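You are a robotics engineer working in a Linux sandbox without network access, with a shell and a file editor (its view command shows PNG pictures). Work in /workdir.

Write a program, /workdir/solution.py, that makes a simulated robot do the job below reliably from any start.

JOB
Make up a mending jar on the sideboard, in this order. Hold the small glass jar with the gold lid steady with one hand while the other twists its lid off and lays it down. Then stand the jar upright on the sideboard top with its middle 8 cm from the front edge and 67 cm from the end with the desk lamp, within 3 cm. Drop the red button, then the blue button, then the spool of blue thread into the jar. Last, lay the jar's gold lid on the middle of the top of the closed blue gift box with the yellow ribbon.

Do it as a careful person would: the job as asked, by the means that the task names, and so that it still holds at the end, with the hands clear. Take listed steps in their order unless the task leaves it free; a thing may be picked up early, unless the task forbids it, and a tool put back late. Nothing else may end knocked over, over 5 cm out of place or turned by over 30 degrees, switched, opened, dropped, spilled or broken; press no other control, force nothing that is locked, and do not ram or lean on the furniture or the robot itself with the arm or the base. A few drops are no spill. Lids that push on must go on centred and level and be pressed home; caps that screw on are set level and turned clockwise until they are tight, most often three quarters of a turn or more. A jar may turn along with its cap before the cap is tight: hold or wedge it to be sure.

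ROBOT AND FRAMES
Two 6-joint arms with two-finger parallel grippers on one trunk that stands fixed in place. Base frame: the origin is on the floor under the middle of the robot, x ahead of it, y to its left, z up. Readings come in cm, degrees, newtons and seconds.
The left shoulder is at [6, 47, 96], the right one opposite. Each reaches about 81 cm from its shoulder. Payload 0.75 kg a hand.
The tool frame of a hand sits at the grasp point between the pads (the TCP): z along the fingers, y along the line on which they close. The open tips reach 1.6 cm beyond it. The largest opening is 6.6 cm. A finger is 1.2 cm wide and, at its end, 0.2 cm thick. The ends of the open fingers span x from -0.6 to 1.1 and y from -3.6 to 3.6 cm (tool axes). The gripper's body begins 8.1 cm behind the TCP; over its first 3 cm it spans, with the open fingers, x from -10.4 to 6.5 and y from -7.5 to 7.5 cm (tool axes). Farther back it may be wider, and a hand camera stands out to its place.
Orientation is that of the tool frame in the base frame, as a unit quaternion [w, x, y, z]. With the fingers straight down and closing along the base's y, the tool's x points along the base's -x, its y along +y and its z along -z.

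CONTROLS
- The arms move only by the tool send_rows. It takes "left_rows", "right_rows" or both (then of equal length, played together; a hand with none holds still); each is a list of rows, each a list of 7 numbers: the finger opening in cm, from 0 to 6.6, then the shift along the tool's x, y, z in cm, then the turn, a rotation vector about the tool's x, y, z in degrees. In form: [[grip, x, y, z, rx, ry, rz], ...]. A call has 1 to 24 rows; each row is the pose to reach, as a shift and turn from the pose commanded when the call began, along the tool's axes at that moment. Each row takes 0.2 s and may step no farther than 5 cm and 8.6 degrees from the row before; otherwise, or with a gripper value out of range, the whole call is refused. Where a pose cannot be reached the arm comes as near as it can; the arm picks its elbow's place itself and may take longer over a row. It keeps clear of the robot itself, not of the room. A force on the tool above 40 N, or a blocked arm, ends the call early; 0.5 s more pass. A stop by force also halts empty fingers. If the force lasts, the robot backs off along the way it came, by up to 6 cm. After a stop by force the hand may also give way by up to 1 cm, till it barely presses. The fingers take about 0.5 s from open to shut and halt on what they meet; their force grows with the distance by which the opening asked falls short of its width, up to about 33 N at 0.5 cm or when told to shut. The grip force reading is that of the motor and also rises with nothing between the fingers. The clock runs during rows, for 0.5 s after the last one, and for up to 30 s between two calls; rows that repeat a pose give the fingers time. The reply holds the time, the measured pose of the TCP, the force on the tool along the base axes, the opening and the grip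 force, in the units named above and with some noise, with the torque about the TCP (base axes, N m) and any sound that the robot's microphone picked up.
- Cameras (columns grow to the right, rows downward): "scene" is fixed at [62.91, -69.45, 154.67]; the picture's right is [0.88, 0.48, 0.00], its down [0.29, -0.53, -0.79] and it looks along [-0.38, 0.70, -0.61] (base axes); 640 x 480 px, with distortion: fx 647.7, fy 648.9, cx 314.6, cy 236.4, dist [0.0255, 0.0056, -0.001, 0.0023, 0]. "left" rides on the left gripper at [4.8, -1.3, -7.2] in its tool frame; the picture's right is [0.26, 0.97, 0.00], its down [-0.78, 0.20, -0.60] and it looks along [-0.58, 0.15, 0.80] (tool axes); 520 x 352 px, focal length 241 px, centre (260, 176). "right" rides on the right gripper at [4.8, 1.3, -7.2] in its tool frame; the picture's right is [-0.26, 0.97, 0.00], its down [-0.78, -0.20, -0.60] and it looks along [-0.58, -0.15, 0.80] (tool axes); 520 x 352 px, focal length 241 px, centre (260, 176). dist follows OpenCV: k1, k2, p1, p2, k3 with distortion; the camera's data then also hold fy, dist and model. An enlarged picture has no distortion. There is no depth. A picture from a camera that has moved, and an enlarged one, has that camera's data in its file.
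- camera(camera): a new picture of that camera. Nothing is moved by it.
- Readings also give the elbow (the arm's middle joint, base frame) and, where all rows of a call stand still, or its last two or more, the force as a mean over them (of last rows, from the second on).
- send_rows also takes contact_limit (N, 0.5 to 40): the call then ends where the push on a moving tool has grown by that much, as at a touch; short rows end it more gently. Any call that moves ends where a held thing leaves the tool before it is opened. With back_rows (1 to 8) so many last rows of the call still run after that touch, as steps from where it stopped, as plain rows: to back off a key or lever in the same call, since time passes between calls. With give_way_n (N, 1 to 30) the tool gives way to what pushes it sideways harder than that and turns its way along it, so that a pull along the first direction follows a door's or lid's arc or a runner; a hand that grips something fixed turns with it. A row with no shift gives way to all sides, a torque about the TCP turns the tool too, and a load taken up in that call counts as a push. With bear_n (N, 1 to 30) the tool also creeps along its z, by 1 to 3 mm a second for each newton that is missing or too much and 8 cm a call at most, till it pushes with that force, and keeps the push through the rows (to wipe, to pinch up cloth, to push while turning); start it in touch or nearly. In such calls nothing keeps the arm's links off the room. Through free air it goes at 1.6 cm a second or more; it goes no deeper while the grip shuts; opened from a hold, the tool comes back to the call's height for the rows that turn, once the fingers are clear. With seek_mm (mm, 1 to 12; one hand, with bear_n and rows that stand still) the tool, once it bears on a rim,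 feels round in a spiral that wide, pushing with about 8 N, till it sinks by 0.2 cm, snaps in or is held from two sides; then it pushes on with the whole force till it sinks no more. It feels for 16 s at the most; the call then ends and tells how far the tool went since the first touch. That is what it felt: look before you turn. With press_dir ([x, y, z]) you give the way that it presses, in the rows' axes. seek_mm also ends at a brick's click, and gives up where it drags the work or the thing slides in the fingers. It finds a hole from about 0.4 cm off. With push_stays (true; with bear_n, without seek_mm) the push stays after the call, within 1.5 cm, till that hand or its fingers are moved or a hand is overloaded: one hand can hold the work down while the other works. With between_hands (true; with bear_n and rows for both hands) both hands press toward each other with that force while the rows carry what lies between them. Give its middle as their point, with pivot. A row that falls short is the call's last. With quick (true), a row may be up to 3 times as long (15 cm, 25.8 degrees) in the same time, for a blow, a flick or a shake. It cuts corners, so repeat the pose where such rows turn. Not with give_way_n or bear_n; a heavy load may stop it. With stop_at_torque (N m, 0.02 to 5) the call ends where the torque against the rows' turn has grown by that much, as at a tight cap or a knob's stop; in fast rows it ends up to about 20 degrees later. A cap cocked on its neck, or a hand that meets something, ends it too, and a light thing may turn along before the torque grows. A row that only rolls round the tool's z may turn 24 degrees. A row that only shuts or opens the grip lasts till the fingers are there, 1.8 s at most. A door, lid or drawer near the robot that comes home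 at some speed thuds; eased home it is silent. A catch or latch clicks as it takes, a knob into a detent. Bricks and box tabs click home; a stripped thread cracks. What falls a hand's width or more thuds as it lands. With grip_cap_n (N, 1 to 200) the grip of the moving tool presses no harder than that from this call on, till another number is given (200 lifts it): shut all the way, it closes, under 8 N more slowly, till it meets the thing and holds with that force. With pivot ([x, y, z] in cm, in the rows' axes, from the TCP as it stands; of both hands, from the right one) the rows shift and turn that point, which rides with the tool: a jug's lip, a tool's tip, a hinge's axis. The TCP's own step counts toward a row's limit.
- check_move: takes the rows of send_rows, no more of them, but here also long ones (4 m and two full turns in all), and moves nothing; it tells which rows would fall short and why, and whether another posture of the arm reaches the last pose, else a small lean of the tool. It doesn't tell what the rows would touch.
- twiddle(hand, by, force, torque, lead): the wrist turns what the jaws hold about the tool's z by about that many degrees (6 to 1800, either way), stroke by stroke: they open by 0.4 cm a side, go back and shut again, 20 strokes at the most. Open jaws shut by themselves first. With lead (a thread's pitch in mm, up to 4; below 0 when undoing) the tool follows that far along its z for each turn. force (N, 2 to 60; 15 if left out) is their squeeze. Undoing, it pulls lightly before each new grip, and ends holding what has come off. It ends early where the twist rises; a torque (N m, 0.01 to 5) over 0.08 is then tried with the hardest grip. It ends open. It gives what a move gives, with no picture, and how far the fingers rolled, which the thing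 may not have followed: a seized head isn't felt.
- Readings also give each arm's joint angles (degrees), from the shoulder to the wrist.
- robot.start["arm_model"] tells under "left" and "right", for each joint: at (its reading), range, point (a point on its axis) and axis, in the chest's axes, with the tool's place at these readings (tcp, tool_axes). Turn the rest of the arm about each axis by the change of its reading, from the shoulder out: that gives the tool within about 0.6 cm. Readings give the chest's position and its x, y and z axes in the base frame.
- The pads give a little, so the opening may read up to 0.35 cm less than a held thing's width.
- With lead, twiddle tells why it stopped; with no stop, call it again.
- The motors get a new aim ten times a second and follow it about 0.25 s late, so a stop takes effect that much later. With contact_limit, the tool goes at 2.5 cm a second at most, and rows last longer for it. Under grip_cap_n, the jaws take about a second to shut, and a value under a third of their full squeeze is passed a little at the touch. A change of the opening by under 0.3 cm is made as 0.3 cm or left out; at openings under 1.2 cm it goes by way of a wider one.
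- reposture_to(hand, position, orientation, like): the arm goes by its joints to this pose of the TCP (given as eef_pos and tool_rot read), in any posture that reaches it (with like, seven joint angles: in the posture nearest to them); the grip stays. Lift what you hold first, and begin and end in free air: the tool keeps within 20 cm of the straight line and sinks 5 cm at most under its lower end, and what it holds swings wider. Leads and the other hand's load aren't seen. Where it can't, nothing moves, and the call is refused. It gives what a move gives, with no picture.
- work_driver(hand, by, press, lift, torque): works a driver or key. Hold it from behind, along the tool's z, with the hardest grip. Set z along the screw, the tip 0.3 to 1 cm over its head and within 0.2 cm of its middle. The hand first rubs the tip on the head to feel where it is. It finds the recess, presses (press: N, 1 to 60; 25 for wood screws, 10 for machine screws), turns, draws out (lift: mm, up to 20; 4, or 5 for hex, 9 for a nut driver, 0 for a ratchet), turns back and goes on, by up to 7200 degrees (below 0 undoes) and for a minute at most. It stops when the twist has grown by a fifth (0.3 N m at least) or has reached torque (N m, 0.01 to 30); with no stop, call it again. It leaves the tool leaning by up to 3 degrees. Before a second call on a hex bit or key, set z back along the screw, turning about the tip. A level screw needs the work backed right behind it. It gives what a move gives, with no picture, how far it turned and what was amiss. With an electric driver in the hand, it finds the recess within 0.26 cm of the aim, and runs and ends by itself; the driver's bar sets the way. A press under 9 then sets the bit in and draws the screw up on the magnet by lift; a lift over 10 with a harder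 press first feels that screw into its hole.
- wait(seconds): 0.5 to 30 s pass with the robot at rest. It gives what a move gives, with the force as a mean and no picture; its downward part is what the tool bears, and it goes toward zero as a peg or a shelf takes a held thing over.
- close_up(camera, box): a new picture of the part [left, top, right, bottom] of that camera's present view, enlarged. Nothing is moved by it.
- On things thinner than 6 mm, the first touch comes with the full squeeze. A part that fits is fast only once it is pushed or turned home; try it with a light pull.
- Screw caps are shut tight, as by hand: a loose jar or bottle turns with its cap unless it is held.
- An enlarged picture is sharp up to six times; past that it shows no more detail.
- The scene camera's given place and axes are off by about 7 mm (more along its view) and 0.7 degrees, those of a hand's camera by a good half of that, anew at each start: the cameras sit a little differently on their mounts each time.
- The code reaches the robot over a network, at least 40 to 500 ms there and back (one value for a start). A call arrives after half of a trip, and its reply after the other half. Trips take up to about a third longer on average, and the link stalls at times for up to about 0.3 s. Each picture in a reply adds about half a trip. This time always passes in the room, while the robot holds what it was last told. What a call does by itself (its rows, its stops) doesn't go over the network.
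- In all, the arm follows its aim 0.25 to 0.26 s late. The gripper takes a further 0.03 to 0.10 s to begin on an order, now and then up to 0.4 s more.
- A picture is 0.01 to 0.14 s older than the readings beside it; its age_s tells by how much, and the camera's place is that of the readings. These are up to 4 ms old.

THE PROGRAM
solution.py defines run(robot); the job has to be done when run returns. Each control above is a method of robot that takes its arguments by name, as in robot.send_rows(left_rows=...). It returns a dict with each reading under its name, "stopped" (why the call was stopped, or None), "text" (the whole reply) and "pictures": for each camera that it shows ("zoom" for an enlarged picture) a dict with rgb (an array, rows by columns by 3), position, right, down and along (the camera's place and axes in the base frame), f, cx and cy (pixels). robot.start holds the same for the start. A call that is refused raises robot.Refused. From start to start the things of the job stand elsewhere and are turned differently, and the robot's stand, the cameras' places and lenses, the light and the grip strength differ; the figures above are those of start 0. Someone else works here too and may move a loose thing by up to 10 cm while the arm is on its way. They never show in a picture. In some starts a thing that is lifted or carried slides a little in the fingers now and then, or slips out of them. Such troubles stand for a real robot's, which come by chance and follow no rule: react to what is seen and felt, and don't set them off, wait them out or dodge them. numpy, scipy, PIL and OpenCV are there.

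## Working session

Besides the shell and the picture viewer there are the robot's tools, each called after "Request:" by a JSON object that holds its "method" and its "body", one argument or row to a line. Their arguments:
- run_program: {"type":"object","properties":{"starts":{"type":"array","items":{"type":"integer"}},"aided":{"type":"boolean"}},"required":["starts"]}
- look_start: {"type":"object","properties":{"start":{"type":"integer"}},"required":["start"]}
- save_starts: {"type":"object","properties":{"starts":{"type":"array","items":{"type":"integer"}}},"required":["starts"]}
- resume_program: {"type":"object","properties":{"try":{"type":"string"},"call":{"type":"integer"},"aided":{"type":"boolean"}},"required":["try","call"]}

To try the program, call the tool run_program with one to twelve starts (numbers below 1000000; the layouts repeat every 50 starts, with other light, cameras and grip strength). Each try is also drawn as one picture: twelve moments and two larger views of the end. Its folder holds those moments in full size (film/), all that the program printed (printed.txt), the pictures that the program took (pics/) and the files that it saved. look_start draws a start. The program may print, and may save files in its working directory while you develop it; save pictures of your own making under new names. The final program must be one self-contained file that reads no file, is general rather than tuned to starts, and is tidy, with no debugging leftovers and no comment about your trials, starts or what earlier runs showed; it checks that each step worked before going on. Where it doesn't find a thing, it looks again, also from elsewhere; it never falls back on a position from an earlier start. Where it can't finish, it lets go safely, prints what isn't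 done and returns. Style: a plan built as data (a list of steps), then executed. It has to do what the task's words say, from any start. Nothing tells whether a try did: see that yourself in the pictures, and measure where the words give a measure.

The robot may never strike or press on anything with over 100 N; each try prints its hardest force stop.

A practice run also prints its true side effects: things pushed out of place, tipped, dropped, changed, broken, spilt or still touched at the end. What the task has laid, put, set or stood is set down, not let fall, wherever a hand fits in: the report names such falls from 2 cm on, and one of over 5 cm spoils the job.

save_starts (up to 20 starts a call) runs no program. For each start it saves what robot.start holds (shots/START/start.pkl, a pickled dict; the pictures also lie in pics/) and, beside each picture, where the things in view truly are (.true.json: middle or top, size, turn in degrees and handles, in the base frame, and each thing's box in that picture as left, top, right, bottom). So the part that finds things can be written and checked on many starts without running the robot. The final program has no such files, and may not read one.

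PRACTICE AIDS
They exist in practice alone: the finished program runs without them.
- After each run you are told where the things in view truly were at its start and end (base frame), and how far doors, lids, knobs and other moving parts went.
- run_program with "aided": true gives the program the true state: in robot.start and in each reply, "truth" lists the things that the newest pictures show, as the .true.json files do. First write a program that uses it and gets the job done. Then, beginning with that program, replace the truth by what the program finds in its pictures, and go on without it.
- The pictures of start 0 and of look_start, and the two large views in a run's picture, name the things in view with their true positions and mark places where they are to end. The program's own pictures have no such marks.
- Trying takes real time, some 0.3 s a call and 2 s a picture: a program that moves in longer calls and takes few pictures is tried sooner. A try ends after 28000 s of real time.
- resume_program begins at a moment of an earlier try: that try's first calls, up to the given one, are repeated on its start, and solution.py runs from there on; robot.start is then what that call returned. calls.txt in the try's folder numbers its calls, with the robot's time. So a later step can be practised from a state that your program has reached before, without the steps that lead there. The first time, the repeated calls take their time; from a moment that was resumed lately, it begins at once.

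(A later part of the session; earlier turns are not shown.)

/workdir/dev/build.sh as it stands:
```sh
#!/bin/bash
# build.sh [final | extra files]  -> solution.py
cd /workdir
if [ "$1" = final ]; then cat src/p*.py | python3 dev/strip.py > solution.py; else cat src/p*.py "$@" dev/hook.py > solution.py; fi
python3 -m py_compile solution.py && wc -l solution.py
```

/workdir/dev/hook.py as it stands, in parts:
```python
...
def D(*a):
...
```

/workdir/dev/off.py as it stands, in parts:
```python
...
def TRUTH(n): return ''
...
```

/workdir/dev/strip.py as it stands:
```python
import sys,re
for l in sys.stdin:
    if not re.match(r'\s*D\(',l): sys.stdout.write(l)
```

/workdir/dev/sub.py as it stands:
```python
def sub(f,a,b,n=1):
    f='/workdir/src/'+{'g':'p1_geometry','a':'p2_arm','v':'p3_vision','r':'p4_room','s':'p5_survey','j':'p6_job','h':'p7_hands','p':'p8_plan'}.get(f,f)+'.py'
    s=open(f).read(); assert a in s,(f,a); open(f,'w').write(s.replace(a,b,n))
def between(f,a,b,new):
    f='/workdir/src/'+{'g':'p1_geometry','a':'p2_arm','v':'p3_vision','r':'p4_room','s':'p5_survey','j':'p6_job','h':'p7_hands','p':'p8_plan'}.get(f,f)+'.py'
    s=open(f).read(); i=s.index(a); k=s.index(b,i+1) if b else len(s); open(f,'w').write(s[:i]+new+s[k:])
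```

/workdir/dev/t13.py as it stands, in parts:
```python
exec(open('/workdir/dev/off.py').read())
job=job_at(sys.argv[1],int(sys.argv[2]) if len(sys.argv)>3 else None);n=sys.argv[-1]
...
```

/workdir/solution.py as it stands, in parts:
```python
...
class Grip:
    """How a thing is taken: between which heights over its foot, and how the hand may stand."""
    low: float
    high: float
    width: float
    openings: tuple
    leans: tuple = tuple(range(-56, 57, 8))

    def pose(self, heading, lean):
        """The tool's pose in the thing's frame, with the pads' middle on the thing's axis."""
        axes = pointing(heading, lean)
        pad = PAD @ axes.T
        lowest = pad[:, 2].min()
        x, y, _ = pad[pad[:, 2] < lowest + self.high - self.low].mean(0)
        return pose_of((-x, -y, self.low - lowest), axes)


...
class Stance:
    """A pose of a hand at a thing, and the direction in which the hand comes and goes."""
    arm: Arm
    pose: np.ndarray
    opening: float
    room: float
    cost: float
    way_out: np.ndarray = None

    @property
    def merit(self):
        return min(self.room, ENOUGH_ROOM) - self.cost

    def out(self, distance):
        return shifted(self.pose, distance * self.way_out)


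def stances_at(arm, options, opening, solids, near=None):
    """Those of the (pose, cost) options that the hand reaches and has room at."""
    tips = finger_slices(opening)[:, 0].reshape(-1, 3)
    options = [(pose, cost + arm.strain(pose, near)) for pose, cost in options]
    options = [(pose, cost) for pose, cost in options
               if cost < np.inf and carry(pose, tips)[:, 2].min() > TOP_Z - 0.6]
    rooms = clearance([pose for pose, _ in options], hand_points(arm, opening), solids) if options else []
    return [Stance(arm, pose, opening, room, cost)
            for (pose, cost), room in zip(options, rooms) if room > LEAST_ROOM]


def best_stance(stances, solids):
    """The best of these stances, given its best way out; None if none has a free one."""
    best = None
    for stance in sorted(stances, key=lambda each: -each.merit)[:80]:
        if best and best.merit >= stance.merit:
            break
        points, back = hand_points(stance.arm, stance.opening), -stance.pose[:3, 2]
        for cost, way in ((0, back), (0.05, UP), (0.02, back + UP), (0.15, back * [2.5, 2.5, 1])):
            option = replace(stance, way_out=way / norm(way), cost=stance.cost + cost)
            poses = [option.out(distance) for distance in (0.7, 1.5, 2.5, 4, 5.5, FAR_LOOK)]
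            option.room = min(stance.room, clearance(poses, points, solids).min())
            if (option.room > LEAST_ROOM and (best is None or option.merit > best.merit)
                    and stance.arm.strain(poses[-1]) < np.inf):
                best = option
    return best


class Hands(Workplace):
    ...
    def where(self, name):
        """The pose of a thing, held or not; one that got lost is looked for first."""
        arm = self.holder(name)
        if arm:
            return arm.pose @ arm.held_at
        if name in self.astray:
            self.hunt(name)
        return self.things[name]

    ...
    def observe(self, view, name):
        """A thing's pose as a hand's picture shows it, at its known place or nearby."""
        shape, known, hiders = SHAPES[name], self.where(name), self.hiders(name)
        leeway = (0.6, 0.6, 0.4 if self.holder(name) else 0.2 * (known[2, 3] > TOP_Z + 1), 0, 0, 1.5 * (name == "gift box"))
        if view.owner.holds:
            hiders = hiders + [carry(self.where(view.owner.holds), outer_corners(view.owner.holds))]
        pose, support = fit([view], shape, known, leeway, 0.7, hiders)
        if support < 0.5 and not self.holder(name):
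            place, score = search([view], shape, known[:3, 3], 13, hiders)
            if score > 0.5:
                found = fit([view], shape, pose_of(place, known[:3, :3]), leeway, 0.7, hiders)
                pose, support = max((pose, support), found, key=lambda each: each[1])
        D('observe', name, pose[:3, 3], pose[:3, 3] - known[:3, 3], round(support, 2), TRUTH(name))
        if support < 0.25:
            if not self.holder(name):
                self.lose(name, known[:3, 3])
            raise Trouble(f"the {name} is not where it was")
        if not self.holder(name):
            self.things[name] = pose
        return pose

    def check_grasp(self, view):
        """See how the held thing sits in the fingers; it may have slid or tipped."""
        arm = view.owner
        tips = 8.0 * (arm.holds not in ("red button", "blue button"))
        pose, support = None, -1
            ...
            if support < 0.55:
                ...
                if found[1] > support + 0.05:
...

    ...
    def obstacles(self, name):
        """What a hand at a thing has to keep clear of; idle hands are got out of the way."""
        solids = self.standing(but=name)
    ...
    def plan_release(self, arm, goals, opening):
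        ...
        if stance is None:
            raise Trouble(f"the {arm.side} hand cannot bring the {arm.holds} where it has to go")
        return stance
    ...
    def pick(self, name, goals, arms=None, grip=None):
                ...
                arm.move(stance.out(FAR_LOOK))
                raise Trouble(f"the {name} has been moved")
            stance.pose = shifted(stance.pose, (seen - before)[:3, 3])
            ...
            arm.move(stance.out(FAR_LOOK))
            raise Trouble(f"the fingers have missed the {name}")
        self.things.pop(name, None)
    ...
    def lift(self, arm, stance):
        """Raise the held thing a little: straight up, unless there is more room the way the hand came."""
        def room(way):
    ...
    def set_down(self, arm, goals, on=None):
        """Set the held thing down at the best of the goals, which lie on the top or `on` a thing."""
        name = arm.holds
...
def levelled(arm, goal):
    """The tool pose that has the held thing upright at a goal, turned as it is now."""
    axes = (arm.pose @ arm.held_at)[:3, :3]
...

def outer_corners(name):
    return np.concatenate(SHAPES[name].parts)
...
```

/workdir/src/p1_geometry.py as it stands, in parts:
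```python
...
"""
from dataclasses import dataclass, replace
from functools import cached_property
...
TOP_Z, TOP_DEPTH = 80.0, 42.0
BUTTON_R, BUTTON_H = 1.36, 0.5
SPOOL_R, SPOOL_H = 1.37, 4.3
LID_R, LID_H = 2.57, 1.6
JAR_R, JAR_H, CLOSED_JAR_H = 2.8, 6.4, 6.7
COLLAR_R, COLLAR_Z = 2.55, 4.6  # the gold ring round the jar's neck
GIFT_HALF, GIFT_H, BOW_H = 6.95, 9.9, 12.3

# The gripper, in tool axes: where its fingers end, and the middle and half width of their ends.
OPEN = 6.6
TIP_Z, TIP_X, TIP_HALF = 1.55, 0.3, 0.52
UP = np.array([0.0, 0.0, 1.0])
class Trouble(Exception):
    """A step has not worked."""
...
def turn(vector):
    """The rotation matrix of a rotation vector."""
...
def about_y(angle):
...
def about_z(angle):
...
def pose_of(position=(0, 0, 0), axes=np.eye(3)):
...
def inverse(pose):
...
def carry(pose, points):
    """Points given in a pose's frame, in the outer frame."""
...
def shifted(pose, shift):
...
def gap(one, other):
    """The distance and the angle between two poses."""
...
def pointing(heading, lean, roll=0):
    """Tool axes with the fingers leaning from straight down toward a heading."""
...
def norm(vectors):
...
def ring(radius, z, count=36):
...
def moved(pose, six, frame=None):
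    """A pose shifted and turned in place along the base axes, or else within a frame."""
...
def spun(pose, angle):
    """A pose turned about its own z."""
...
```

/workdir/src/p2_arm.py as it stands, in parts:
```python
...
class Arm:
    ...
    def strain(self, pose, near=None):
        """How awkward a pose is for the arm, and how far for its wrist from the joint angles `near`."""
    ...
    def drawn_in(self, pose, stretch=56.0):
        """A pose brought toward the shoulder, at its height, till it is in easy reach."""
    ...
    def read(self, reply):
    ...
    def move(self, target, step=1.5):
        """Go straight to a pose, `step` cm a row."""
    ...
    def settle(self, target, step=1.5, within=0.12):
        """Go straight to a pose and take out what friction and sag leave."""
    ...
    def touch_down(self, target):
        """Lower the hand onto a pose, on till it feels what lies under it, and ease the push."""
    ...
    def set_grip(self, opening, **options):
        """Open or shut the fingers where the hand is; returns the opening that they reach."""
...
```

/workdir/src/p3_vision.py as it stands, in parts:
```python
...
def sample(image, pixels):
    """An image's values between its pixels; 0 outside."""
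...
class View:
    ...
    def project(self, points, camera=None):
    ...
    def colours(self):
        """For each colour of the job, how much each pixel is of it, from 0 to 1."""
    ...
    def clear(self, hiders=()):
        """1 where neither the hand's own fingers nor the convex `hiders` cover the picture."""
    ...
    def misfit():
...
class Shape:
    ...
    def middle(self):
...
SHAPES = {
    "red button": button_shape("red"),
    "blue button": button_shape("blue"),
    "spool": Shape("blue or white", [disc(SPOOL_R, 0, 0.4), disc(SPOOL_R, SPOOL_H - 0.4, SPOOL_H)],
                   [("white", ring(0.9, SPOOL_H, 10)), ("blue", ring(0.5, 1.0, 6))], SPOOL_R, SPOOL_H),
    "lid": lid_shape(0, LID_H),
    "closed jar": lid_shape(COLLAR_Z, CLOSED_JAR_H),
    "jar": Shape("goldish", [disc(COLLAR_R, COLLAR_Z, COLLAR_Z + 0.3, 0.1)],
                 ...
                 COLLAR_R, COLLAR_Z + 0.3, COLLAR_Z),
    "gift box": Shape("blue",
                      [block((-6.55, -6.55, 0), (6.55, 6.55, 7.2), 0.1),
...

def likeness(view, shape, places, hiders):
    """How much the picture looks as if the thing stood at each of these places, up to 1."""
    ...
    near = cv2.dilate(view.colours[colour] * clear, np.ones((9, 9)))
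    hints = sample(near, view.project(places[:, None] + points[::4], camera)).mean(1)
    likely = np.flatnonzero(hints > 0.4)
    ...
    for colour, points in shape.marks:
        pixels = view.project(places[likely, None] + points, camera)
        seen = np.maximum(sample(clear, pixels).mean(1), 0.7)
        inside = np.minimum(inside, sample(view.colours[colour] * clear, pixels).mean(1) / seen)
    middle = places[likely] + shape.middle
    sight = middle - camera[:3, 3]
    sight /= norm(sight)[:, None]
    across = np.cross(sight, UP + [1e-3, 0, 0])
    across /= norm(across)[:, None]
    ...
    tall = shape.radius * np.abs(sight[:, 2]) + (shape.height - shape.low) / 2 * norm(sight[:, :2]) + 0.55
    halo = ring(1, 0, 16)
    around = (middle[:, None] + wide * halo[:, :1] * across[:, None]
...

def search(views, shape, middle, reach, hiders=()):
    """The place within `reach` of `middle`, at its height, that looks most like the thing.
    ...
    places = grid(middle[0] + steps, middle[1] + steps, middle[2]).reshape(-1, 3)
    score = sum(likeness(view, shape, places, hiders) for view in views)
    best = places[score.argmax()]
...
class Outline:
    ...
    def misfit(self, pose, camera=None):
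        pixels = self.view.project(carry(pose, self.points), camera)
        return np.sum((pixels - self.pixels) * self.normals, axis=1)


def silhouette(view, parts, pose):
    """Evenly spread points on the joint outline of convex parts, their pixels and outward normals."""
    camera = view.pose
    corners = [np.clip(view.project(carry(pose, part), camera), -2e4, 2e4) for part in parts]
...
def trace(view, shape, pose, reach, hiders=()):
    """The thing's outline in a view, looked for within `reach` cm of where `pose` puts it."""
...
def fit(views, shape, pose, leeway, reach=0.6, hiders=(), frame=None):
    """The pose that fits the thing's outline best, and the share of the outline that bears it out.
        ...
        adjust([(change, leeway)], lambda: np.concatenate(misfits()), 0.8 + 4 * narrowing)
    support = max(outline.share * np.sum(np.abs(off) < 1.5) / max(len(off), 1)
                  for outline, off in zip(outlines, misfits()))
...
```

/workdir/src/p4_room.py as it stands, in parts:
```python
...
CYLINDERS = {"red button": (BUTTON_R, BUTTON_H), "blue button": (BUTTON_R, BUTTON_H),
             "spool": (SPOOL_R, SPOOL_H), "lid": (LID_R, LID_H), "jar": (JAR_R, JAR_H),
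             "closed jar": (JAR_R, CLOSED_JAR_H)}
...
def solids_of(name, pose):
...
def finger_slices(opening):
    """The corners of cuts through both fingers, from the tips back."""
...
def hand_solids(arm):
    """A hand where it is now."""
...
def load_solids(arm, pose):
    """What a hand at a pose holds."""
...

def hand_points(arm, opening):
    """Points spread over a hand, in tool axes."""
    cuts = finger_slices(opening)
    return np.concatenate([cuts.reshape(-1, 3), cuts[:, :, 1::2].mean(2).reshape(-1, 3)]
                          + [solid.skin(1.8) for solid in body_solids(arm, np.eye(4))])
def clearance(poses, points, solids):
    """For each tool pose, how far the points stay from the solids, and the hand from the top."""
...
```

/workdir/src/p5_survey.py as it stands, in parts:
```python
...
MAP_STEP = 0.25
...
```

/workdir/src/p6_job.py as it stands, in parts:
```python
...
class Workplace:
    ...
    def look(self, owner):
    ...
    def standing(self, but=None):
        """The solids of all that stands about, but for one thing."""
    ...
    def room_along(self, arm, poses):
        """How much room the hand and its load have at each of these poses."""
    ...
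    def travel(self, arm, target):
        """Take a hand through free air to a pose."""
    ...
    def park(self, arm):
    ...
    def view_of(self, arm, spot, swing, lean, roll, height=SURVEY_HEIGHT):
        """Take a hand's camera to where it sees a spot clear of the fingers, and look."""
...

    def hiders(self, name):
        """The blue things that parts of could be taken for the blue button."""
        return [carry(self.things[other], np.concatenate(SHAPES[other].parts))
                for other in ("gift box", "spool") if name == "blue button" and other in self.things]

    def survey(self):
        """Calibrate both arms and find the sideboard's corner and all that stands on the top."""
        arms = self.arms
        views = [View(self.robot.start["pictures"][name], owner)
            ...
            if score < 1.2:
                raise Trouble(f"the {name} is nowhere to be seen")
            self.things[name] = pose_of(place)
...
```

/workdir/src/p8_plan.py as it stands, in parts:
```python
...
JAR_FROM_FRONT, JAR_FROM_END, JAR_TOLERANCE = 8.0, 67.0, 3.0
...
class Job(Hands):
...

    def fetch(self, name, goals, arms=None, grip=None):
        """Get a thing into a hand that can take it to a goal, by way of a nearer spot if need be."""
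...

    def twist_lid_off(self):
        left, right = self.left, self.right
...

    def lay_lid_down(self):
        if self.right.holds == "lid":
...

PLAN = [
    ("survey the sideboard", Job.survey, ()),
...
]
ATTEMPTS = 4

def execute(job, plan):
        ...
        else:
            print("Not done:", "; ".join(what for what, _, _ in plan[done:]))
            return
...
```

```bash
cd /workdir; python3 - <<'E'
import sys; sys.path.insert(0,'/workdir/dev')
from sub import *
# ---- vision: things in any attitude
sub('v','def likeness(view, shape, places, hiders):','def likeness(view, shape, places, axes, hiders):')
sub('v','places[:, None] + points[::4], camera','places[:, None] + points[::4] @ axes.T, camera')
sub('v','places[likely, None] + points, camera','places[likely, None] + points @ axes.T, camera')
sub('v','middle = places[likely] + shape.middle','middle = places[likely] + axes @ shape.middle')
between('v','    across = np.cross(sight, UP','    halo = ring','''    across = np.cross(sight, axes @ [1e-3, 0, 1])
    tall = shape.radius * np.abs(sight @ axes[:, 2]) + (shape.height - shape.low) / 2 * norm(across) + 0.55
    wide = shape.radius + 0.45
    across /= norm(across)[:, None]
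''')
sub('v','def search(views, shape, middle, reach, hiders=()):','def search(views, shape, middle, reach, hiders=(), axes=np.eye(3)):')
sub('v','likeness(view, shape, places, hiders) for','likeness(view, shape, places, axes, hiders) for')
sub('r','''def hand_points(arm, opening):
    """Points spread over a hand, in tool axes."""
    cuts = finger_slices(opening)
''','''def hand_points(arm, *openings):
    """Points spread over a hand with its fingers at these openings, in tool axes."""
    cuts = np.concatenate([finger_slices(opening) for opening in openings])
''')
E
cat > src/p7_hands.py <<'E'


# ---------------------------------------------------------------- keeping track of things

LOOSE = ("red button", "blue button", "spool", "lid", "jar")
SURE, UNSURE = 0.5, 0.25  # shares of an outline that have to be found


def outer_corners(name, pose):
    return carry(pose, np.concatenate(SHAPES[name].parts))


def upright(pose):
    return pose[2, 2] > 0.95


def rests(name):
    """The poses in which a thing can come to rest, over the origin."""
    radius, height = CYLINDERS.get(name, (0, 0))
    poses = [np.eye(4)]
    if height > 1:
        lying = pose_of((-SHAPES[name].middle[2], 0, radius), about_y(90))
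        poses += [pose_of(axes=about_z(yaw)) @ lying for yaw in range(0, 360, 15)]
    return poses


class Watch(Workplace):
    """Knowing where things are, and finding them again."""

    def holder(self, name):
        return next((arm for arm in self.arms if arm.holds == name), None)

    @property
    def free_arms(self):
        return [arm for arm in self.arms if not arm.holds]

    def where(self, name):
        """The pose of a thing, held or not; one that got lost is looked for first."""
        arm = self.holder(name)
        if arm:
            return arm.pose @ arm.held_at
        if name in self.astray:
            self.hunt(name)
        return self.things[name]

    def lose(self, name, place):
        self.things.pop(name, None)
        self.astray[name] = place

    def hiders(self, name):
        """The things that parts of could be taken for this one."""
        alike = {"blue button": ("gift box", "spool"), "jar": ("lid",), "lid": ("jar",)}.get(name, ())
        hiders = [outer_corners(other, self.things[other]) for other in alike
                  if other in self.things and name == "blue button"]
        return hiders + [outer_corners(arm.holds, self.where(arm.holds))
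                         for arm in self.arms if arm.holds not in (None, name)]

    def refit(self, views, name, pose):
        """A thing's pose fitted to its outline from a pose close by, and how well it fits."""
        rise = 0.4 if self.holder(name) else 0.2 * (pose[2, 3] > TOP_Z + BOW_H - 1)
        swing = 10 * (name == "gift box" or not upright(pose))
        return fit(views, SHAPES[name], pose, (0.6, 0.6, rise, 0, 0, swing), 0.7, self.hiders(name))

    def spot(self, view, name):
        """A thing's pose in a picture, at its known place or wherever it has been moved nearby."""
        known = self.where(name)
        pose, support = self.refit([view], name, known)
        if support < SURE and not self.holder(name):
            place, score = search([view], SHAPES[name], known[:3, 3], 13, self.hiders(name), known[:3, :3])
            if score > 0.55:
                found = self.refit([view], name, pose_of(place, known[:3, :3]))
                pose, support = found if found[1] > support + 0.1 else (pose, support)
        D('spot', name, pose[:3, 3], pose[:3, 3] - known[:3, 3], round(support, 2), TRUTH(name))
        return pose, support

    def observe(self, view, name):
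        """The pose of a thing that has to show in this picture."""
        pose, support = self.spot(view, name)
        if support < UNSURE:
            if not self.holder(name):
                self.lose(name, pose[:3, 3])
            raise Trouble(f"the {name} is not where it was")
        if not self.holder(name):
            self.things[name] = pose
        return pose

    def notice_moves(self, view, names):
        """Take in which of these things a picture shows at new places; returns whether any."""
        moves = False
        for name in filter(self.things.__contains__, names):
            pose, support = self.spot(view, name)
            if support > SURE and gap(pose, self.things[name])[0] > 1:
                self.things[name], moves = pose, True
        return moves

    def check_grasp(self, view):
        """See how the held thing sits in the fingers; it may have slid or tipped."""
        arm = view.owner
        tips = 8.0 * (SHAPES[arm.holds].height > 1)
        pose, support = None, -1
        for slid in ((0, 0, 0), (0.6, 0, 0), (-0.6, 0, 0), (0, 0, 0.7), (0, 0, -0.5)):
            if support < SURE:
                found = fit([view], SHAPES[arm.holds], view.tool @ shifted(arm.held_at, slid),
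                            (0.5, 0.1, 0.4, 0, tips, 0), 0.7, frame=view.tool)
                pose, support = found if found[1] > support + 0.05 else (pose, support)
        D('grasp', arm.holds, (inverse(view.tool) @ pose)[:3, 3] - arm.held_at[:3, 3], gap(pose, view.tool @ arm.held_at)[1].round(1), round(support, 2), pose[:3, 3], TRUTH(arm.holds))
        if support > UNSURE:
            arm.held_at = inverse(view.tool) @ pose

    def glances(self, place):
        """Pictures of a place from one side after another, by the free hands."""
        for arm in sorted(self.free_arms, key=lambda arm: norm(place - arm.shoulder)):
            arm.grip = OPEN
            if not arm.other.holds:
                self.park(arm.other)
            for posture in ((0, 0, 0), (35, 20, 0), (-35, 20, 0)):
                with suppress(Trouble):
                    yield self.view_of(arm, place, *posture, height=TOP_Z + 24)

    def hunt(self, name):
        """Find a thing that has fallen or been moved, whichever way up it is."""
        last = np.r_[self.astray[name][:2], TOP_Z]
        views = []
        for reach in (20, 50):
            for view in self.glances(last if reach < 50 else self.things["gift box" if "gift box" in self.things else "corner"][:3, 3]):
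                views.append(view)
                found = len(views) % 3 == 0 and self.recognise(views[-6:] + [self.look(self.scene)], name, last, reach)
                if found:
                    self.things[name], = found
                    del self.astray[name]
                    return
        raise Trouble(f"the {name} is nowhere to be seen")

    def recognise(self, views, name, middle, reach):
        """The pose of a thing at rest within reach of a place, in a list that is empty if none shows."""
        shape, hiders, solids = SHAPES[name], self.hiders(name), self.standing()
        guesses = []
        for level in TOP_Z + np.array([0, CASH_H, GIFT_H, BOW_H]):
            for rest in rests(name):
                place, score = search(views, shape, np.r_[middle[:2], level] + rest[:3, 3], reach, hiders, rest[:3, :3])
                under = np.r_[(place - rest[:3, 3])[:2], level]
                if level == TOP_Z or min(solid.distance(under) for solid in solids) < 1:
                    guesses.append((score, pose_of(place, rest[:3, :3])))
        rated = []
        for score, guess in sorted(guesses, key=lambda each: -each[0])[:6]:
            pose, _ = self.refit(views, name, guess)
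            outlines = [trace(view, shape, pose, 0.1, hiders) for view in views]
            rated.append((sum(outline.support(pose) for outline in outlines), pose))
            D('  guess', name, round(score, 2), pose[:3, 3], pose[:3, 2], round(rated[-1][0], 2))
        support, pose = max(rated, key=lambda each: each[0])
        D('recognise', name, pose[:3, 3], pose[:3, 2], round(support, 2), TRUTH(name))
        return [pose] if support > 0.9 else []


# ---------------------------------------------------------------- handling things

@dataclass
class Grip:
    """How a thing is taken: between which heights over its foot, and how the hand may stand."""
    low: float
    high: float
    width: float
    openings: tuple
    leans: tuple = tuple(range(-56, 57, 4))

    def poses(self, thing, lean, step):
        """Tool poses all round a thing, `step` degrees apart, with the pads' middle on its axis."""
        axes = pointing(0, lean)
        pad = PAD @ axes.T
        lowest = pad[:, 2].min()
        x, y, _ = pad[pad[:, 2] < lowest + self.high - self.low].mean(0)
        tool = pose_of((-x, -y, self.low - lowest), axes)
        return [spun(thing, heading) @ tool for heading in range(0, 360, step)]


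PAD = np.array([(TIP_X + side * (TIP_HALF + 0.28 * depth), 0, TIP_Z - depth)
                for depth in np.linspace(0, 2.2, 23) for side in np.linspace(-1, 1, 9)])
BUTTON_GRIP = Grip(0.0, BUTTON_H, 2 * BUTTON_R, (4.4, 3.6))
GRIPS = {"red button": BUTTON_GRIP, "blue button": BUTTON_GRIP,
         "spool": Grip(2.9, SPOOL_H, 2 * SPOOL_R, (4.4, 3.6)),
         "lid": Grip(0.3, LID_H, 2 * LID_R, (OPEN, 6.0)),
         "jar": Grip(2.8, 4.2, 2 * JAR_R, (OPEN,)),
         "closed jar": Grip(2.8, 4.2, 2 * JAR_R, (OPEN,))}
STEADYING_GRIP = Grip(1.6, 4.2, 2 * JAR_R, (OPEN,), leans=(-85,))
ENOUGH_ROOM, LEAST_ROOM = 1.6, 0.1
FAR_LOOK, NEAR_LOOK = 7.0, 2.5


@dataclass
class Stance:
    """A pose of a hand at a thing, and the direction in which the hand comes and goes."""
    arm: Arm
    pose: np.ndarray
    openings: tuple  # of the fingers, open and on the thing
    room: float
    cost: float
    way_out: np.ndarray = None

    @property
    def merit(self):
        return min(self.room, ENOUGH_ROOM) - self.cost

    def out(self, distance):
        return shifted(self.pose, distance * self.way_out)


def stances_at(arm, options, openings, solids, near=None):
    """Those of the (pose, cost) options that the hand reaches and has room at."""
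    tips = finger_slices(openings[0])[:, 0].reshape(-1, 3)
    options = [(pose, cost + arm.strain(pose, near)) for pose, cost in options]
    options = [(pose, cost) for pose, cost in options
               if cost < np.inf and carry(pose, tips)[:, 2].min() > TOP_Z - 0.3]
    rooms = clearance([pose for pose, _ in options], hand_points(arm, *openings), solids) if options else []
    return [Stance(arm, pose, openings, room, cost)
            for (pose, cost), room in zip(options, rooms) if room > LEAST_ROOM]


def best_stance(stances, solids):
    """The best of these stances, given its best way out; None if none has a free one."""
    best = None
    for stance in sorted(stances, key=lambda each: -each.merit)[:150]:
        if best and best.merit >= stance.merit:
            break
        points, back = hand_points(stance.arm, stance.openings[0]), -stance.pose[:3, 2]
        ways = [(0, back), (0.05, UP), (0.02, back + UP), (0.15, back * [2.5, 2.5, 1])]
        sideways = back[2] < 0.3  # such a hand has another one over it when it lets go
        for cost, way in ways[:1] if sideways and stance.arm.holds else ways:
            option = replace(stance, way_out=way / norm(way), cost=stance.cost + cost)
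            poses = [option.out(distance) for distance in (0.7, 1.5, 2.5, 4, 5.5, FAR_LOOK)]
            option.room = min(stance.room, clearance(poses, points, solids).min())
            if (option.room > LEAST_ROOM and (best is None or option.merit > best.merit)
                    and stance.arm.strain(poses[-1]) < np.inf):
                best = option
    return best


def levelled(arm, goal):
    """The tool pose that has the held thing upright at a goal, turned as it is now."""
    axes = (arm.pose @ arm.held_at)[:3, :3]
    return pose_of(goal[:3, 3], turn(np.degrees(np.cross(axes[:, 2], UP))) @ axes) @ inverse(arm.held_at)


class Hands(Watch):
    """Picking things up and putting them down. Goals are (pose of the thing, cost) pairs."""

    def obstacles(self, name):
        """What a hand at a thing has to keep clear of; idle hands are got out of the way."""
        solids = self.standing(but=name)
        for arm in self.arms:
            if arm.holds not in (None, name):
                solids += hand_solids(arm) + load_solids(arm, arm.pose)
        return solids

    def plan_grasp(self, name, start, goals, arms, grip):
        """The best stance from which to take a thing and bring it to one of the goals."""
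        there, giver = self.obstacles(name), self.holder(name)
        here = there + (hand_solids(giver) if giver else [])
        stances = []
        for arm, lean in product(arms, grip.leans):
            options = [(pose, cost) for goal, cost in goals for pose in grip.poses(goal, lean, 20)]
            ends = stances_at(arm, options, grip.openings[-1:], there)
            if ends:
                end = max(ends, key=lambda each: each.merit)
                onward = ENOUGH_ROOM - end.merit + 0.004 * abs(lean)
                for narrower, opening in enumerate(grip.openings):
                    options = [(pose, onward + 0.2 * narrower) for pose in grip.poses(start, lean, 5)]
                    stances += stances_at(arm, options, (opening, grip.width), here, arm.posture(end.pose))
        return best_stance(stances, here)

    def plan_release(self, arm, goals, opening):
        """The best stance that has the held thing at one of the goals."""
        solids, tool = self.obstacles(arm.holds), inverse(arm.held_at)
        options = [(spun(goal, heading) @ tool, cost) for goal, cost in goals for heading in range(0, 360, 10)]
        stance = best_stance(stances_at(arm, options, (opening,), solids, arm.true_joints), solids)
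        D('release', arm.holds, stance and (stance.pose[:3, 3], round(stance.room, 1), round(stance.cost, 2), stance.way_out))
        if stance is None:
            raise Trouble(f"the {arm.side} hand cannot bring the {arm.holds} where it has to go")
        return stance

    def free_spots(self, name, keep_off):
        """Goals on the bare top with room for a thing, away from a point, the nearest first."""
        places = self.places[::6, ::6].reshape(-1, 3)
        room = cv2.distanceTransform((self.bare > 0.5).astype(np.uint8), cv2.DIST_L2, 5) * MAP_STEP
        room = np.minimum(room[::6, ::6].ravel(), np.minimum(places[:, 0], TOP_DEPTH - places[:, 0]) - 1.5)
        places = carry(self.things["corner"], places)
        for solid in self.standing(but=name):
            room = np.minimum(room, solid.distance(places + 0.2 * UP))
        room = np.minimum(room, norm((places - keep_off)[:, :2]) - JAR_R - 2) - CYLINDERS[name][0]
        costs = 0.3 * np.maximum(3 - room, 0) + 0.02 * norm(places - self.where(name)[:3, 3])
        return [(pose_of(places[k]), costs[k]) for k in np.argsort(costs) if room[k] > 0.8]

    def close_in(self, stance, name):
        """Bring the hand close to a thing, moving the stance to where its camera sees the thing."""
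        arm, planned = stance.arm, self.where(name)
        if not arm.other.holds:
            self.park(arm.other)
        arm.grip = stance.openings[0]
        self.travel(arm, stance.out(FAR_LOOK))
        seen = planned
        for distance in (FAR_LOOK, NEAR_LOOK):
            arm.settle(stance.out(distance), within=0.12 * distance)
            view = self.look(arm)
            try:
                before, seen = seen, self.observe(view, name)
                if gap(seen, planned)[0] > 1.5:
                    raise Trouble(f"the {name} has been moved")
                if distance == FAR_LOOK and self.notice_moves(view, set(LOOSE) - {name}):
                    raise Trouble("things have been moved")
            except Trouble:
                arm.move(stance.out(FAR_LOOK))
                raise
            stance.pose = seen @ inverse(before) @ stance.pose
        return seen

    def pick(self, name, goals, arms=None, grip=None):
        """Take a thing from where it stands, or from the other hand; returns the hand, if one can."""
        grip, giver = grip or GRIPS[name], self.holder(name)
        stance = self.plan_grasp(name, self.where(name), goals, arms or self.free_arms, grip)
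        D('pick', name, stance and (stance.arm.side, stance.pose[:3, 3], np.degrees(np.arccos(-stance.pose[2, 2])).round(), stance.openings[0], round(stance.room, 1), round(stance.cost, 2), stance.way_out))
        if stance is None:
            return None
        arm, seen = stance.arm, self.close_in(stance, name)
        if grip.low == 0:
            arm.touch_down(stance.pose)
        else:
            arm.settle(stance.pose, 0.7)
        held_at = inverse(arm.pose) @ seen
        held_at[1, 3] = 0
        width = arm.set_grip(0)
        D('width', width, arm.pose[:3, 3] - stance.pose[:3, 3])
        if not -0.6 < width - grip.width < 0.3:
            self.let_go(arm, stance.openings[0], stance.way_out)
            raise Trouble(f"the fingers have missed the {name}")
        self.things.pop(name, None)
        arm.holds, arm.held_at, arm.held_width = name, held_at, width
        if giver:
            self.let_go(giver, OPEN, -giver.pose[:3, 2])
            self.park(giver)
        else:
            self.lift(arm, stance)
        self.check_grasp(self.look(arm))
        return arm

    def lift(self, arm, stance):
        """Raise the held thing a little: straight up, unless there is more room the way the hand came."""
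        def room(way):
            return self.room_along(arm, [shifted(stance.pose, share * way) for share in (0.6, 1)]).min()

        slanted = 2 * stance.way_out / max(stance.way_out[2], 0.3)
        way = slanted if room(slanted) > room(2 * UP) + 0.1 else 2 * UP
        arm.settle(shifted(stance.pose, way), 0.7, within=0.5)

    def let_go(self, arm, opening, way_out):
        arm.holds = None
        arm.set_grip(opening)
        start = arm.pose
        arm.move(shifted(start, NEAR_LOOK * way_out), 0.8)
        arm.move(arm.drawn_in(shifted(start, FAR_LOOK * way_out), 58))

    def hover(self, arm, goals, opening, height):
        """Bring the held thing over the best of the goals; returns the stance and that goal's pose."""
        stance = self.plan_release(arm, goals, opening)
        if not arm.other.holds:
            self.park(arm.other)
        self.travel(arm, shifted(stance.pose, height * UP))
        arm.settle(shifted(stance.pose, height * UP), within=0.4)
        return stance, stance.pose @ arm.held_at

    def set_down(self, arm, goals, on=None):
        """Set the held thing down at the best of the goals, which lie on the top or `on` a thing."""
        name = arm.holds
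        opening = min(GRIPS[name].width + 1.2, OPEN)
        stance, goal = self.hover(arm, goals, opening, 2.0)
        view = self.look(arm)
        self.check_grasp(view)
        if self.notice_moves(self.look(self.scene), [on]) if on else self.notice_moves(view, LOOSE):
            raise Trouble("things have been moved")
        arm.touch_down(levelled(arm, goal))
        self.things[name] = pose_of(np.r_[self.where(name)[:2, 3], goal[2, 3]])
        self.let_go(arm, opening, stance.way_out)
        self.observe(self.look(arm), name)
E
python3 - <<'E'
import sys; sys.path.insert(0,'/workdir/dev')
from sub import *
sub('g','from dataclasses','from contextlib import suppress\nfrom dataclasses')
sub('g','GIFT_HALF, GIFT_H, BOW_H = 6.95, 9.9, 12.3\n','GIFT_HALF, GIFT_H, BOW_H = 6.95, 9.9, 12.3\nCASH_H = 8.2\n')
sub('v','''        return np.sum((pixels - self.pixels) * self.normals, axis=1)
''','''        return np.sum((pixels - self.pixels) * self.normals, axis=1)

    def support(self, pose):
        """The share of the whole outline that bears a pose out."""
        return self.share * np.sum(np.abs(self.misfit(pose)) < 1.5) / max(len(self.points), 1)
''')
between('v','    support = max(outline.share',None,'''    pose = moved(pose, change, frame)
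    return pose, max(outline.support(pose) for outline in outlines)
''')
between('j','    def hiders(','    def survey(','''    def hiders(self, name):
        """The corners of things that could be taken for this one, or are held before it."""
        alike = ("gift box", "spool") if name == "blue button" else ()
        poses = {other: self.things[other] for other in alike if other in self.things}
        poses.update({arm.holds: arm.pose @ arm.held_at for arm in self.arms if arm.holds not in (None, name)})
        return [carry(pose, np.concatenate(SHAPES[other].parts)) for other, pose in poses.items()]

''')
between('h','    def hiders(','    def refit(','')
between('h','def outer_corners(','def upright(','')
between('p','    def fetch(','    def twist_lid_off','''    def stands_at(self, name, place, tolerance):
        """Whether a thing stands upright on its own at a place."""
        pose = self.where(name)
        return not self.holder(name) and upright(pose) and norm(pose[:3, 3] - place) < tolerance

    def fetch(self, name, goals, arms=None, grip=None):
        """Get a thing into a hand that can take it to a goal, by way of a nearer spot if need be."""
        arm = self.holder(name)
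        if arm and arm in (arms or self.arms):
            return arm
        arm = self.pick(name, goals, arms, grip)
        if arm is None and not self.holder(name):
            self.relay(name, goals, arms or self.free_arms)
            arm = self.pick(name, goals, arms, grip)
        if arm is None:
            raise Trouble(f"no hand can get at the {name}")
        return arm

    def relay(self, name, goals, arms):
        """Move a thing to a free spot from which one of these hands can take it to a goal."""
        end, tried = goals[0][0], []
        for spot, _ in sorted(self.free_spots(name, self.jar_spot), key=lambda each: each[1] + 0.03 * gap(each[0], end)[0]):
            if len(tried) < 10 and all(gap(spot, other)[0] > 3.5 for other in tried):
                tried.append(spot)
                onward = self.plan_grasp(name, spot, goals, arms, GRIPS[name])
                arm = onward and onward.room > 0.6 and self.pick(name, [(spot, 0)])
                if arm:
                    self.set_down(arm, [(spot, 0)])
                    return

    def hold_jar(self):
        """Take the closed jar from the side and hold it where the other hand gets at its lid."""
        name, stations = "closed jar", self.stations()
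        if not self.left.holds and not self.pick(name, stations, [self.left], STEADYING_GRIP):
            self.hover(self.fetch(name, stations, [self.right]), stations, OPEN, 0)
            self.fetch(name, stations, [self.left], STEADYING_GRIP)
        self.hover(self.left, stations, OPEN, 0)
        self.check_grasp(self.look(self.left))

''')
between('p','    def lay_lid_down(','PLAN = [','''    def put_aside(self, name):
        """Set a thing down on a free spot of the top, clear of where the jar is to stand."""
        spots = self.free_spots(name, self.jar_spot)[:30]
        self.set_down(self.fetch(name, spots[:6]), spots)

    def lay_lid_down(self):
        if self.holder("lid"):
            self.put_aside("lid")
        self.where("lid")

    def stand_jar(self):
        spot = self.jar_spot
        if self.stands_at("jar", spot, JAR_TOLERANCE - 0.8):
            return
        for name in set(LOOSE) & set(self.things) - {"jar"}:
            if norm((self.things[name][:3, 3] - spot)[:2]) < JAR_R + CYLINDERS[name][0] + 0.3:
                self.put_aside(name)
        others = [solid for name in LOOSE[:-1] if name in self.things for solid in solids_of(name, self.things[name])]
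        places = [spot, *(spot + ring(1.0, 0, 6))]
        rooms = [min([3.0] + [solid.distance(place) - JAR_R for solid in others]) for place in places]
        goals = [(pose_of(place), 0.4 * norm(place - spot) - 0.5 * room) for place, room in zip(places, rooms) if room > 0.2]
        self.set_down(self.fetch("jar", goals, [self.right] if self.left.holds else None), goals)
        if not self.stands_at("jar", spot, JAR_TOLERANCE - 0.8):
            raise Trouble("the jar is not on its spot")

    def shows_in_jar(self, view, name):
        """Whether a picture shows a thing's colour where it would lie in the jar."""
        heights = (4.0, 4.8, 5.6) if name == "spool" else (0.7, 1.2, 1.8)
        points = np.concatenate([ring(radius, z, 8) for radius in (0.5, 1.2) for z in heights])
        pixels = view.project(carry(self.observe(view, "jar"), points))
        share = sample(view.colours[SHAPES[name].colour], pixels).mean()
        D('in jar', name, round(share, 2))
        return share > (0.35 if name == "spool" else 0.15)

    def drop_in_jar(self, name):
        if name not in self.astray or not self.shows_in_jar(next(self.glances(self.where("jar")[:3, 3])), name):
            arm = self.release_over_jar(name)
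            if not self.shows_in_jar(self.look(arm), name):
                raise Trouble(f"the {name} does not show in the jar")
        self.stand_jar()
        del self.astray[name]

    def release_over_jar(self, name):
        """Hold a thing in the jar's mouth, as low as the fingers go, and let it go."""
        grip, before = GRIPS[name], self.where("jar")
        goals = [(shifted(before, UP * (JAR_H + 1.6 - grip.low)), 0)]
        arm = self.fetch(name, goals)
        self.hover(arm, goals, grip.openings[-1], grip.low)
        view = self.look(arm)
        self.check_grasp(view)
        jar = self.observe(view, "jar")
        if gap(jar, before)[0] > 1.5:
            raise Trouble("the jar has been moved")
        target = levelled(arm, shifted(jar, UP * JAR_H))
        tips = carry(target, finger_slices(arm.width)[:, 0])[..., 2].min()
        arm.settle(shifted(target, 0.8 * UP), 0.7)
        arm.settle(shifted(target, UP * (jar[2, 3] + JAR_H + 0.4 - tips)), 0.7)
        self.lose(name, jar[:3, 3])
        self.let_go(arm, grip.openings[-1] + 0.4, UP)
        return arm

    def lay_lid_on_box(self):
        self.notice_moves(self.look(self.scene), ["gift box"])
        goal = shifted(self.where("gift box"), BOW_H * UP)
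        if not self.stands_at("lid", goal[:3, 3], 1.2):
            self.set_down(self.fetch("lid", [(goal, 0)]), [(goal, 0)], on="gift box")
        if not self.stands_at("lid", goal[:3, 3], 1.2):
            raise Trouble("the lid is not on the middle of the box")

    def withdraw(self):
        for arm in self.arms:
            self.park(arm)
        D(self.look(self.scene) and '')

    def give_up(self):
        """Set down what the hands still hold and draw them clear."""
        for arm in (self.right, self.left):
            with suppress(Trouble, self.robot.Refused):
                if arm.holds:
                    bow = shifted(self.where("gift box"), BOW_H * UP)
                    self.set_down(arm, self.free_spots(arm.holds, self.jar_spot)[:30] + [(bow, 3)])
            with suppress(Trouble, self.robot.Refused):
                if not arm.holds:
                    self.park(arm)


''')
sub('p','''            print("Not done:"''','''            job.give_up()
            print("Not done:"''')
sub('p','ATTEMPTS = 4','ATTEMPTS = 5')
E
cat > dev/r.py <<'E'
# summary of runs: r.py NNN
import sys,glob,pickle,re,numpy as np
for d in sorted(glob.glob(f'/workdir/runs/{sys.argv[1]}_start*'),key=lambda d:int(d.split('start')[1])):
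    L=open(d+'/dbg.txt').read().split('\n');step=''
    out=[]
    for l in L:
        if l.startswith('=='): step=l[3:18]
        if l.startswith(('TROUBLE','STOP','Traceback')): out.append(f'[{step}] '+l[:90])
    rooms=[(m[1][:4],m[2],float(m[3])) for l in L if (m:=re.match(r"pick (.*) \('(.).*\d, np.float\d+\((.*?)\), np.float\d+\(.*\), array",l))]
    print(d.split('/')[-1],L[-2],' '.join(f'{a}:{b}{c}' for a,b,c in rooms));[print('   ',o) for o in out[:8]]
E
dev/build.sh
```

```text
1729 solution.py
```

Request:
{"method": "run_program", "body": {
  "starts": [0,1,2],
  "aided": true
}}

```text
start 0: the program ran to its end; ended at 399 s after 278 calls; force stops 0; side effects: none; picture: runs/018_start0/film.png
truly, at the start (base frame, cm): small honey jar middle [50.0, 13.0, 95.5], turned -90.0 degrees; coat button middle [35.6, -0.2, 80.2], turned 148.0 degrees; jar small top [50.0, 13.0, 92.7], turned -90.0 degrees; coat button middle [41.6, -7.3, 80.2], turned 0.0 degrees; thread spool middle [45.6, -16.4, 82.1], turned 152.0 degrees; small honey jar lid middle [50.0, 13.0, 98.2], turned -90.0 degrees; gift box lid middle [50.0, 13.0, 89.7], turned -90.0 degrees; fifty pence till key middle [46.0, -46.4, 93.4], slid to -0.0 (shut 0.0, open 0.4); one pound fifty till key middle [46.0, -52.0, 93.4], slid to -0.0 (shut 0.0, open 0.4); twenty pence till key middle [46.0, -40.8, 93.4], slid to -0.0 (shut 0.0, open 0.4); clear till key middle [46.0, -57.6, 93.4], slid to -0.0 (shut 0.0, open 0.4); cash till key middle [46.0, -63.2, 93.4], slid to -0.0 (shut 0.0, open 0.4); shop till middle [53.0, -52.0, 90.2], turned -90.0 degrees; till drawer middle [47.6, -52.0, 83.2], slid to 0.0 (shut 0.0, open 15.0); gift box middle [50.0, 13.0, 84.8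], turned -90.0 degrees; coin middle [39.0, -28.0, 80.1], turned -90.0 degrees
truly, at the end (base frame, cm): small honey jar middle [42.9, -0.3, 83.2], turned -116.0 degrees; sideboard top top [54.8, -4.0, 80.0], turned -90.0 degrees; coat button middle [43.1, -0.7, 80.6], turned 148.0 degrees; jar small top [42.9, -0.3, 80.4], turned -116.0 degrees; coat button middle [43.5, 0.0, 81.1], turned 0.0 degrees; thread spool middle [42.6, -0.5, 83.5], turned 165.0 degrees; small honey jar lid middle [50.2, 13.0, 92.9], turned -28.0 degrees; gift box lid middle [50.0, 12.9, 89.7], turned -90.0 degrees; twenty pence till key middle [46.0, -40.8, 93.4], slid to -0.0 (shut 0.0, open 0.4); fifty pence till key middle [46.0, -46.4, 93.4], slid to -0.0 (shut 0.0, open 0.4); one pound fifty till key middle [46.0, -52.0, 93.4], slid to -0.0 (shut 0.0, open 0.4); coin middle [39.0, -28.0, 80.1], turned -90.0 degrees; coin middle [39.0, -20.0, 80.1], turned -90.0 degrees; coin middle [41.0, -24.0, 80.1], turned -90.0 degrees
truly, parts that move: fifty pence till key slides from 0 (shut) to 4 (open) mm: -0 at the start, -0 to -0 on the way, -0 at the end; one pound fifty till key slides from 0 (shut) to 4 (open) mm: -0 at the start, -0 to -0 on the way, -0 at the end; twenty pence till key slides from 0 (shut) to 4 (open) mm: -0 at the start, -0 to -0 on the way, -0 at the end; clear till key slides from 0 (shut) to 4 (open) mm: -0 at the start, -0 to -0 on the way, -0 at the end; cash till key slides from 0 (shut) to 4 (open) mm: -0 at the start, -0 to -0 on the way, -0 at the end; till drawer slides from 0 (shut) to 150 (open) mm: 0 at the start, 0 to 0 on the way, 0 at the end; cash box key turns from 0 (shut) to 90 (open) degrees: 0 at the start, 0 to 0 on the way, 0 at the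 end; cash box lid turns from 0 (shut) to 105 (open) degrees: -0 at the start, -0 to -0 on the way, -0 at the end

start 1: the program ran to its end; ended at 441 s after 244 calls; force stops 0; side effects: none; picture: runs/018_start1/film.png
truly, at the start (base frame, cm): small honey jar middle [45.0, 13.0, 95.5], turned -90.0 degrees; sideboard top top [49.8, -4.0, 80.0], turned -90.0 degrees; coat button middle [30.5, 1.2, 80.2], turned 31.0 degrees; jar small top [45.0, 13.0, 92.7], turned -90.0 degrees; coat button middle [45.9, 0.6, 80.2], turned -23.0 degrees; thread spool middle [42.6, -16.1, 82.1], turned 51.0 degrees; small honey jar lid middle [45.0, 13.0, 98.2], turned -90.0 degrees; gift box lid middle [45.0, 13.0, 89.7], turned -90.0 degrees; gift box middle [45.0, 13.0, 84.8], turned -90.0 degrees; coin middle [36.0, -16.0, 80.1], turned -90.0 degrees; coin middle [34.0, -20.0, 80.1], turned -90.0 degrees; cash box key middle [48.9, -13.1, 83.6], turned to 0.0 degrees (shut 0.0, open 90.0); coin middle [36.0, -24.0, 80.1], turned -90.0 degrees; twenty pence till key middle [41.0, -40.8, 93.4], slid to -0.0 (shut 0.0, open 0.4); coin middle [34.0, -28.0, 80.1], turned -90.0 degrees; cash box lid middle [57.7, -13.0, 87.6], turned to -0.0 degrees (shut 0.0, open 105.0)
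truly, at the end (base frame, cm): small honey jar middle [36.9, -1.3, 83.2], turned -100.0 degrees; sideboard top top [49.8, -4.0, 80.0], turned -90.0 degrees; coat button middle [37.0, -1.4, 80.6], turned 31.0 degrees; jar small top [36.9, -1.3, 80.4], turned -100.0 degrees; coat button middle [37.0, -1.1, 81.1], turned -13.0 degrees; thread spool middle [37.3, -0.9, 83.5], turned 78.0 degrees; small honey jar lid middle [45.1, 13.2, 92.9], turned 150.0 degrees; gift box lid middle [45.1, 13.0, 89.7], turned -90.0 degrees; twenty pence till key middle [41.0, -40.8, 93.4], slid to -0.0 (shut 0.0, open 0.4); fifty pence till key middle [41.0, -46.4, 93.4], slid to -0.0 (shut 0.0, open 0.4); one pound fifty till key middle [41.0, -52.0, 93.4], slid to -0.0 (shut 0.0, open 0.4); coin middle [34.0, -28.0, 80.1], turned -90.0 degrees; coin middle [36.0, -24.0, 80.1], turned -90.0 degrees; coin middle [34.0, -20.0, 80.1], turned -90.0 degrees; coin middle [36.0, -16.0, 80.1], turned -90.0 degrees
truly, parts that move: cash box key turns from 0 (shut) to 90 (open) degrees: 0 at the start, 0 to 0 on the way, 0 at the end; twenty pence till key slides from 0 (shut) to 4 (open) mm: -0 at the start, -0 to -0 on the way, -0 at the end; cash box lid turns from 0 (shut) to 105 (open) degrees: -0 at the start, -0 to -0 on the way, -0 at the end; fifty pence till key slides from 0 (shut) to 4 (open) mm: -0 at the start, -0 to -0 on the way, -0 at the end; one pound fifty till key slides from 0 (shut) to 4 (open) mm: -0 at the start, -0 to -0 on the way, -0 at the end; clear till key slides from 0 (shut) to 4 (open) mm: -0 at the start, -0 to -0 on the way, -0 at the end; top sideboard drawer slides from 0 (shut) to 308 (open) mm: 0 at the start, 0 to 0 on the way, 0 at the end

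start 2: the program ran to its end; ended at 206 s after 136 calls; force stops 0; side effects: none; picture: runs/018_start2/film.png
truly, at the start (base frame, cm): small honey jar middle [40.0, 13.0, 95.5], turned -90.0 degrees; sideboard top top [44.8, -4.0, 80.0], turned -90.0 degrees; coat button middle [41.3, -13.3, 80.2], turned 105.0 degrees; jar small top [40.0, 13.0, 92.7], turned -90.0 degrees; coat button middle [39.8, -5.1, 80.2], turned 133.0 degrees; thread spool middle [29.9, -11.4, 82.1], turned 140.0 degrees; small honey jar lid middle [40.0, 13.0, 98.2], turned -90.0 degrees; gift box lid middle [40.0, 13.0, 89.7], turned -90.0 degrees; gift box middle [40.0, 13.0, 84.8], turned -90.0 degrees; cash box key middle [43.9, -13.1, 83.6], turned to 0.0 degrees (shut 0.0, open 90.0); coin middle [31.0, -16.0, 80.1], turned -90.0 degrees; coin middle [29.0, -20.0, 80.1], turned -90.0 degrees; cash box lid middle [52.8, -13.0, 87.6], turned to -0.0 degrees (shut 0.0, open 105.0); coin middle [31.0, -24.0, 80.1], turned -90.0 degrees; twenty pence till key middle [36.0, -40.8, 93.4], slid to -0.0 (shut 0.0, open 0.4); coin middle [29.0, -28.0, 80.1], turned -90.0 degrees
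truly, at the end (base frame, cm): small honey jar middle [31.9, -1.5, 83.2], turned -99.0 degrees; sideboard top top [44.8, -4.0, 80.0], turned -90.0 degrees; coat button middle [37.1, -17.5, 80.2], turned 115.0 degrees; jar small top [31.9, -1.5, 80.4], turned -99.0 degrees; coat button middle [39.8, -5.1, 80.2], turned 133.0 degrees; thread spool middle [29.9, -11.4, 82.1], turned 140.0 degrees; small honey jar lid middle [37.9, -25.4, 80.8], turned 150.0 degrees; gift box lid middle [40.0, 13.0, 89.7], turned -90.0 degrees; twenty pence till key middle [36.0, -40.8, 93.4], slid to -0.0 (shut 0.0, open 0.4); fifty pence till key middle [36.0, -46.4, 93.4], slid to -0.0 (shut 0.0, open 0.4); one pound fifty till key middle [36.0, -52.0, 93.4], slid to -0.0 (shut 0.0, open 0.4); coin middle [29.0, -28.0, 80.1], turned -90.0 degrees; coin middle [31.0, -24.0, 80.1], turned -90.0 degrees; coin middle [29.0, -20.0, 80.1], turned -90.0 degrees; coin middle [31.0, -16.0, 80.1], turned -90.0 degrees; till drawer middle [37.6, -52.0, 83.2], slid to 0.0 (shut 0.0, open 15.0)
truly, parts that move: cash box key turns from 0 (shut) to 90 (open) degrees: 0 at the start, 0 to 0 on the way, 0 at the end; cash box lid turns from 0 (shut) to 105 (open) degrees: -0 at the start, -0 to -0 on the way, -0 at the end; twenty pence till key slides from 0 (shut) to 4 (open) mm: -0 at the start, -0 to -0 on the way, -0 at the end; fifty pence till key slides from 0 (shut) to 4 (open) mm: -0 at the start, -0 to -0 on the way, -0 at the end; one pound fifty till key slides from 0 (shut) to 4 (open) mm: -0 at the start, -0 to -0 on the way, -0 at the end; clear till key slides from 0 (shut) to 4 (open) mm: -0 at the start, -0 to -0 on the way, -0 at the end; top sideboard drawer slides from 0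 (shut) to 308 (open) mm: 0 at the start, 0 to 0 on the way, 0 at the end; till drawer slides from 0 (shut) to 150 (open) mm: 0 at the start, 0 to 0 on the way, 0 at the end
drop the red button into the jar: the right hand finds no free way
drop the red button into the jar: the right hand finds no free way
drop the red button into the jar: the right hand finds no free way
drop the red button into the jar: the right hand finds no free way
drop the red button into the jar: the right hand finds no free way
Not done: drop the red button into the jar; drop the blue button into the jar; drop the spool into the jar; lay the lid on the gift box; draw the hands clear
```

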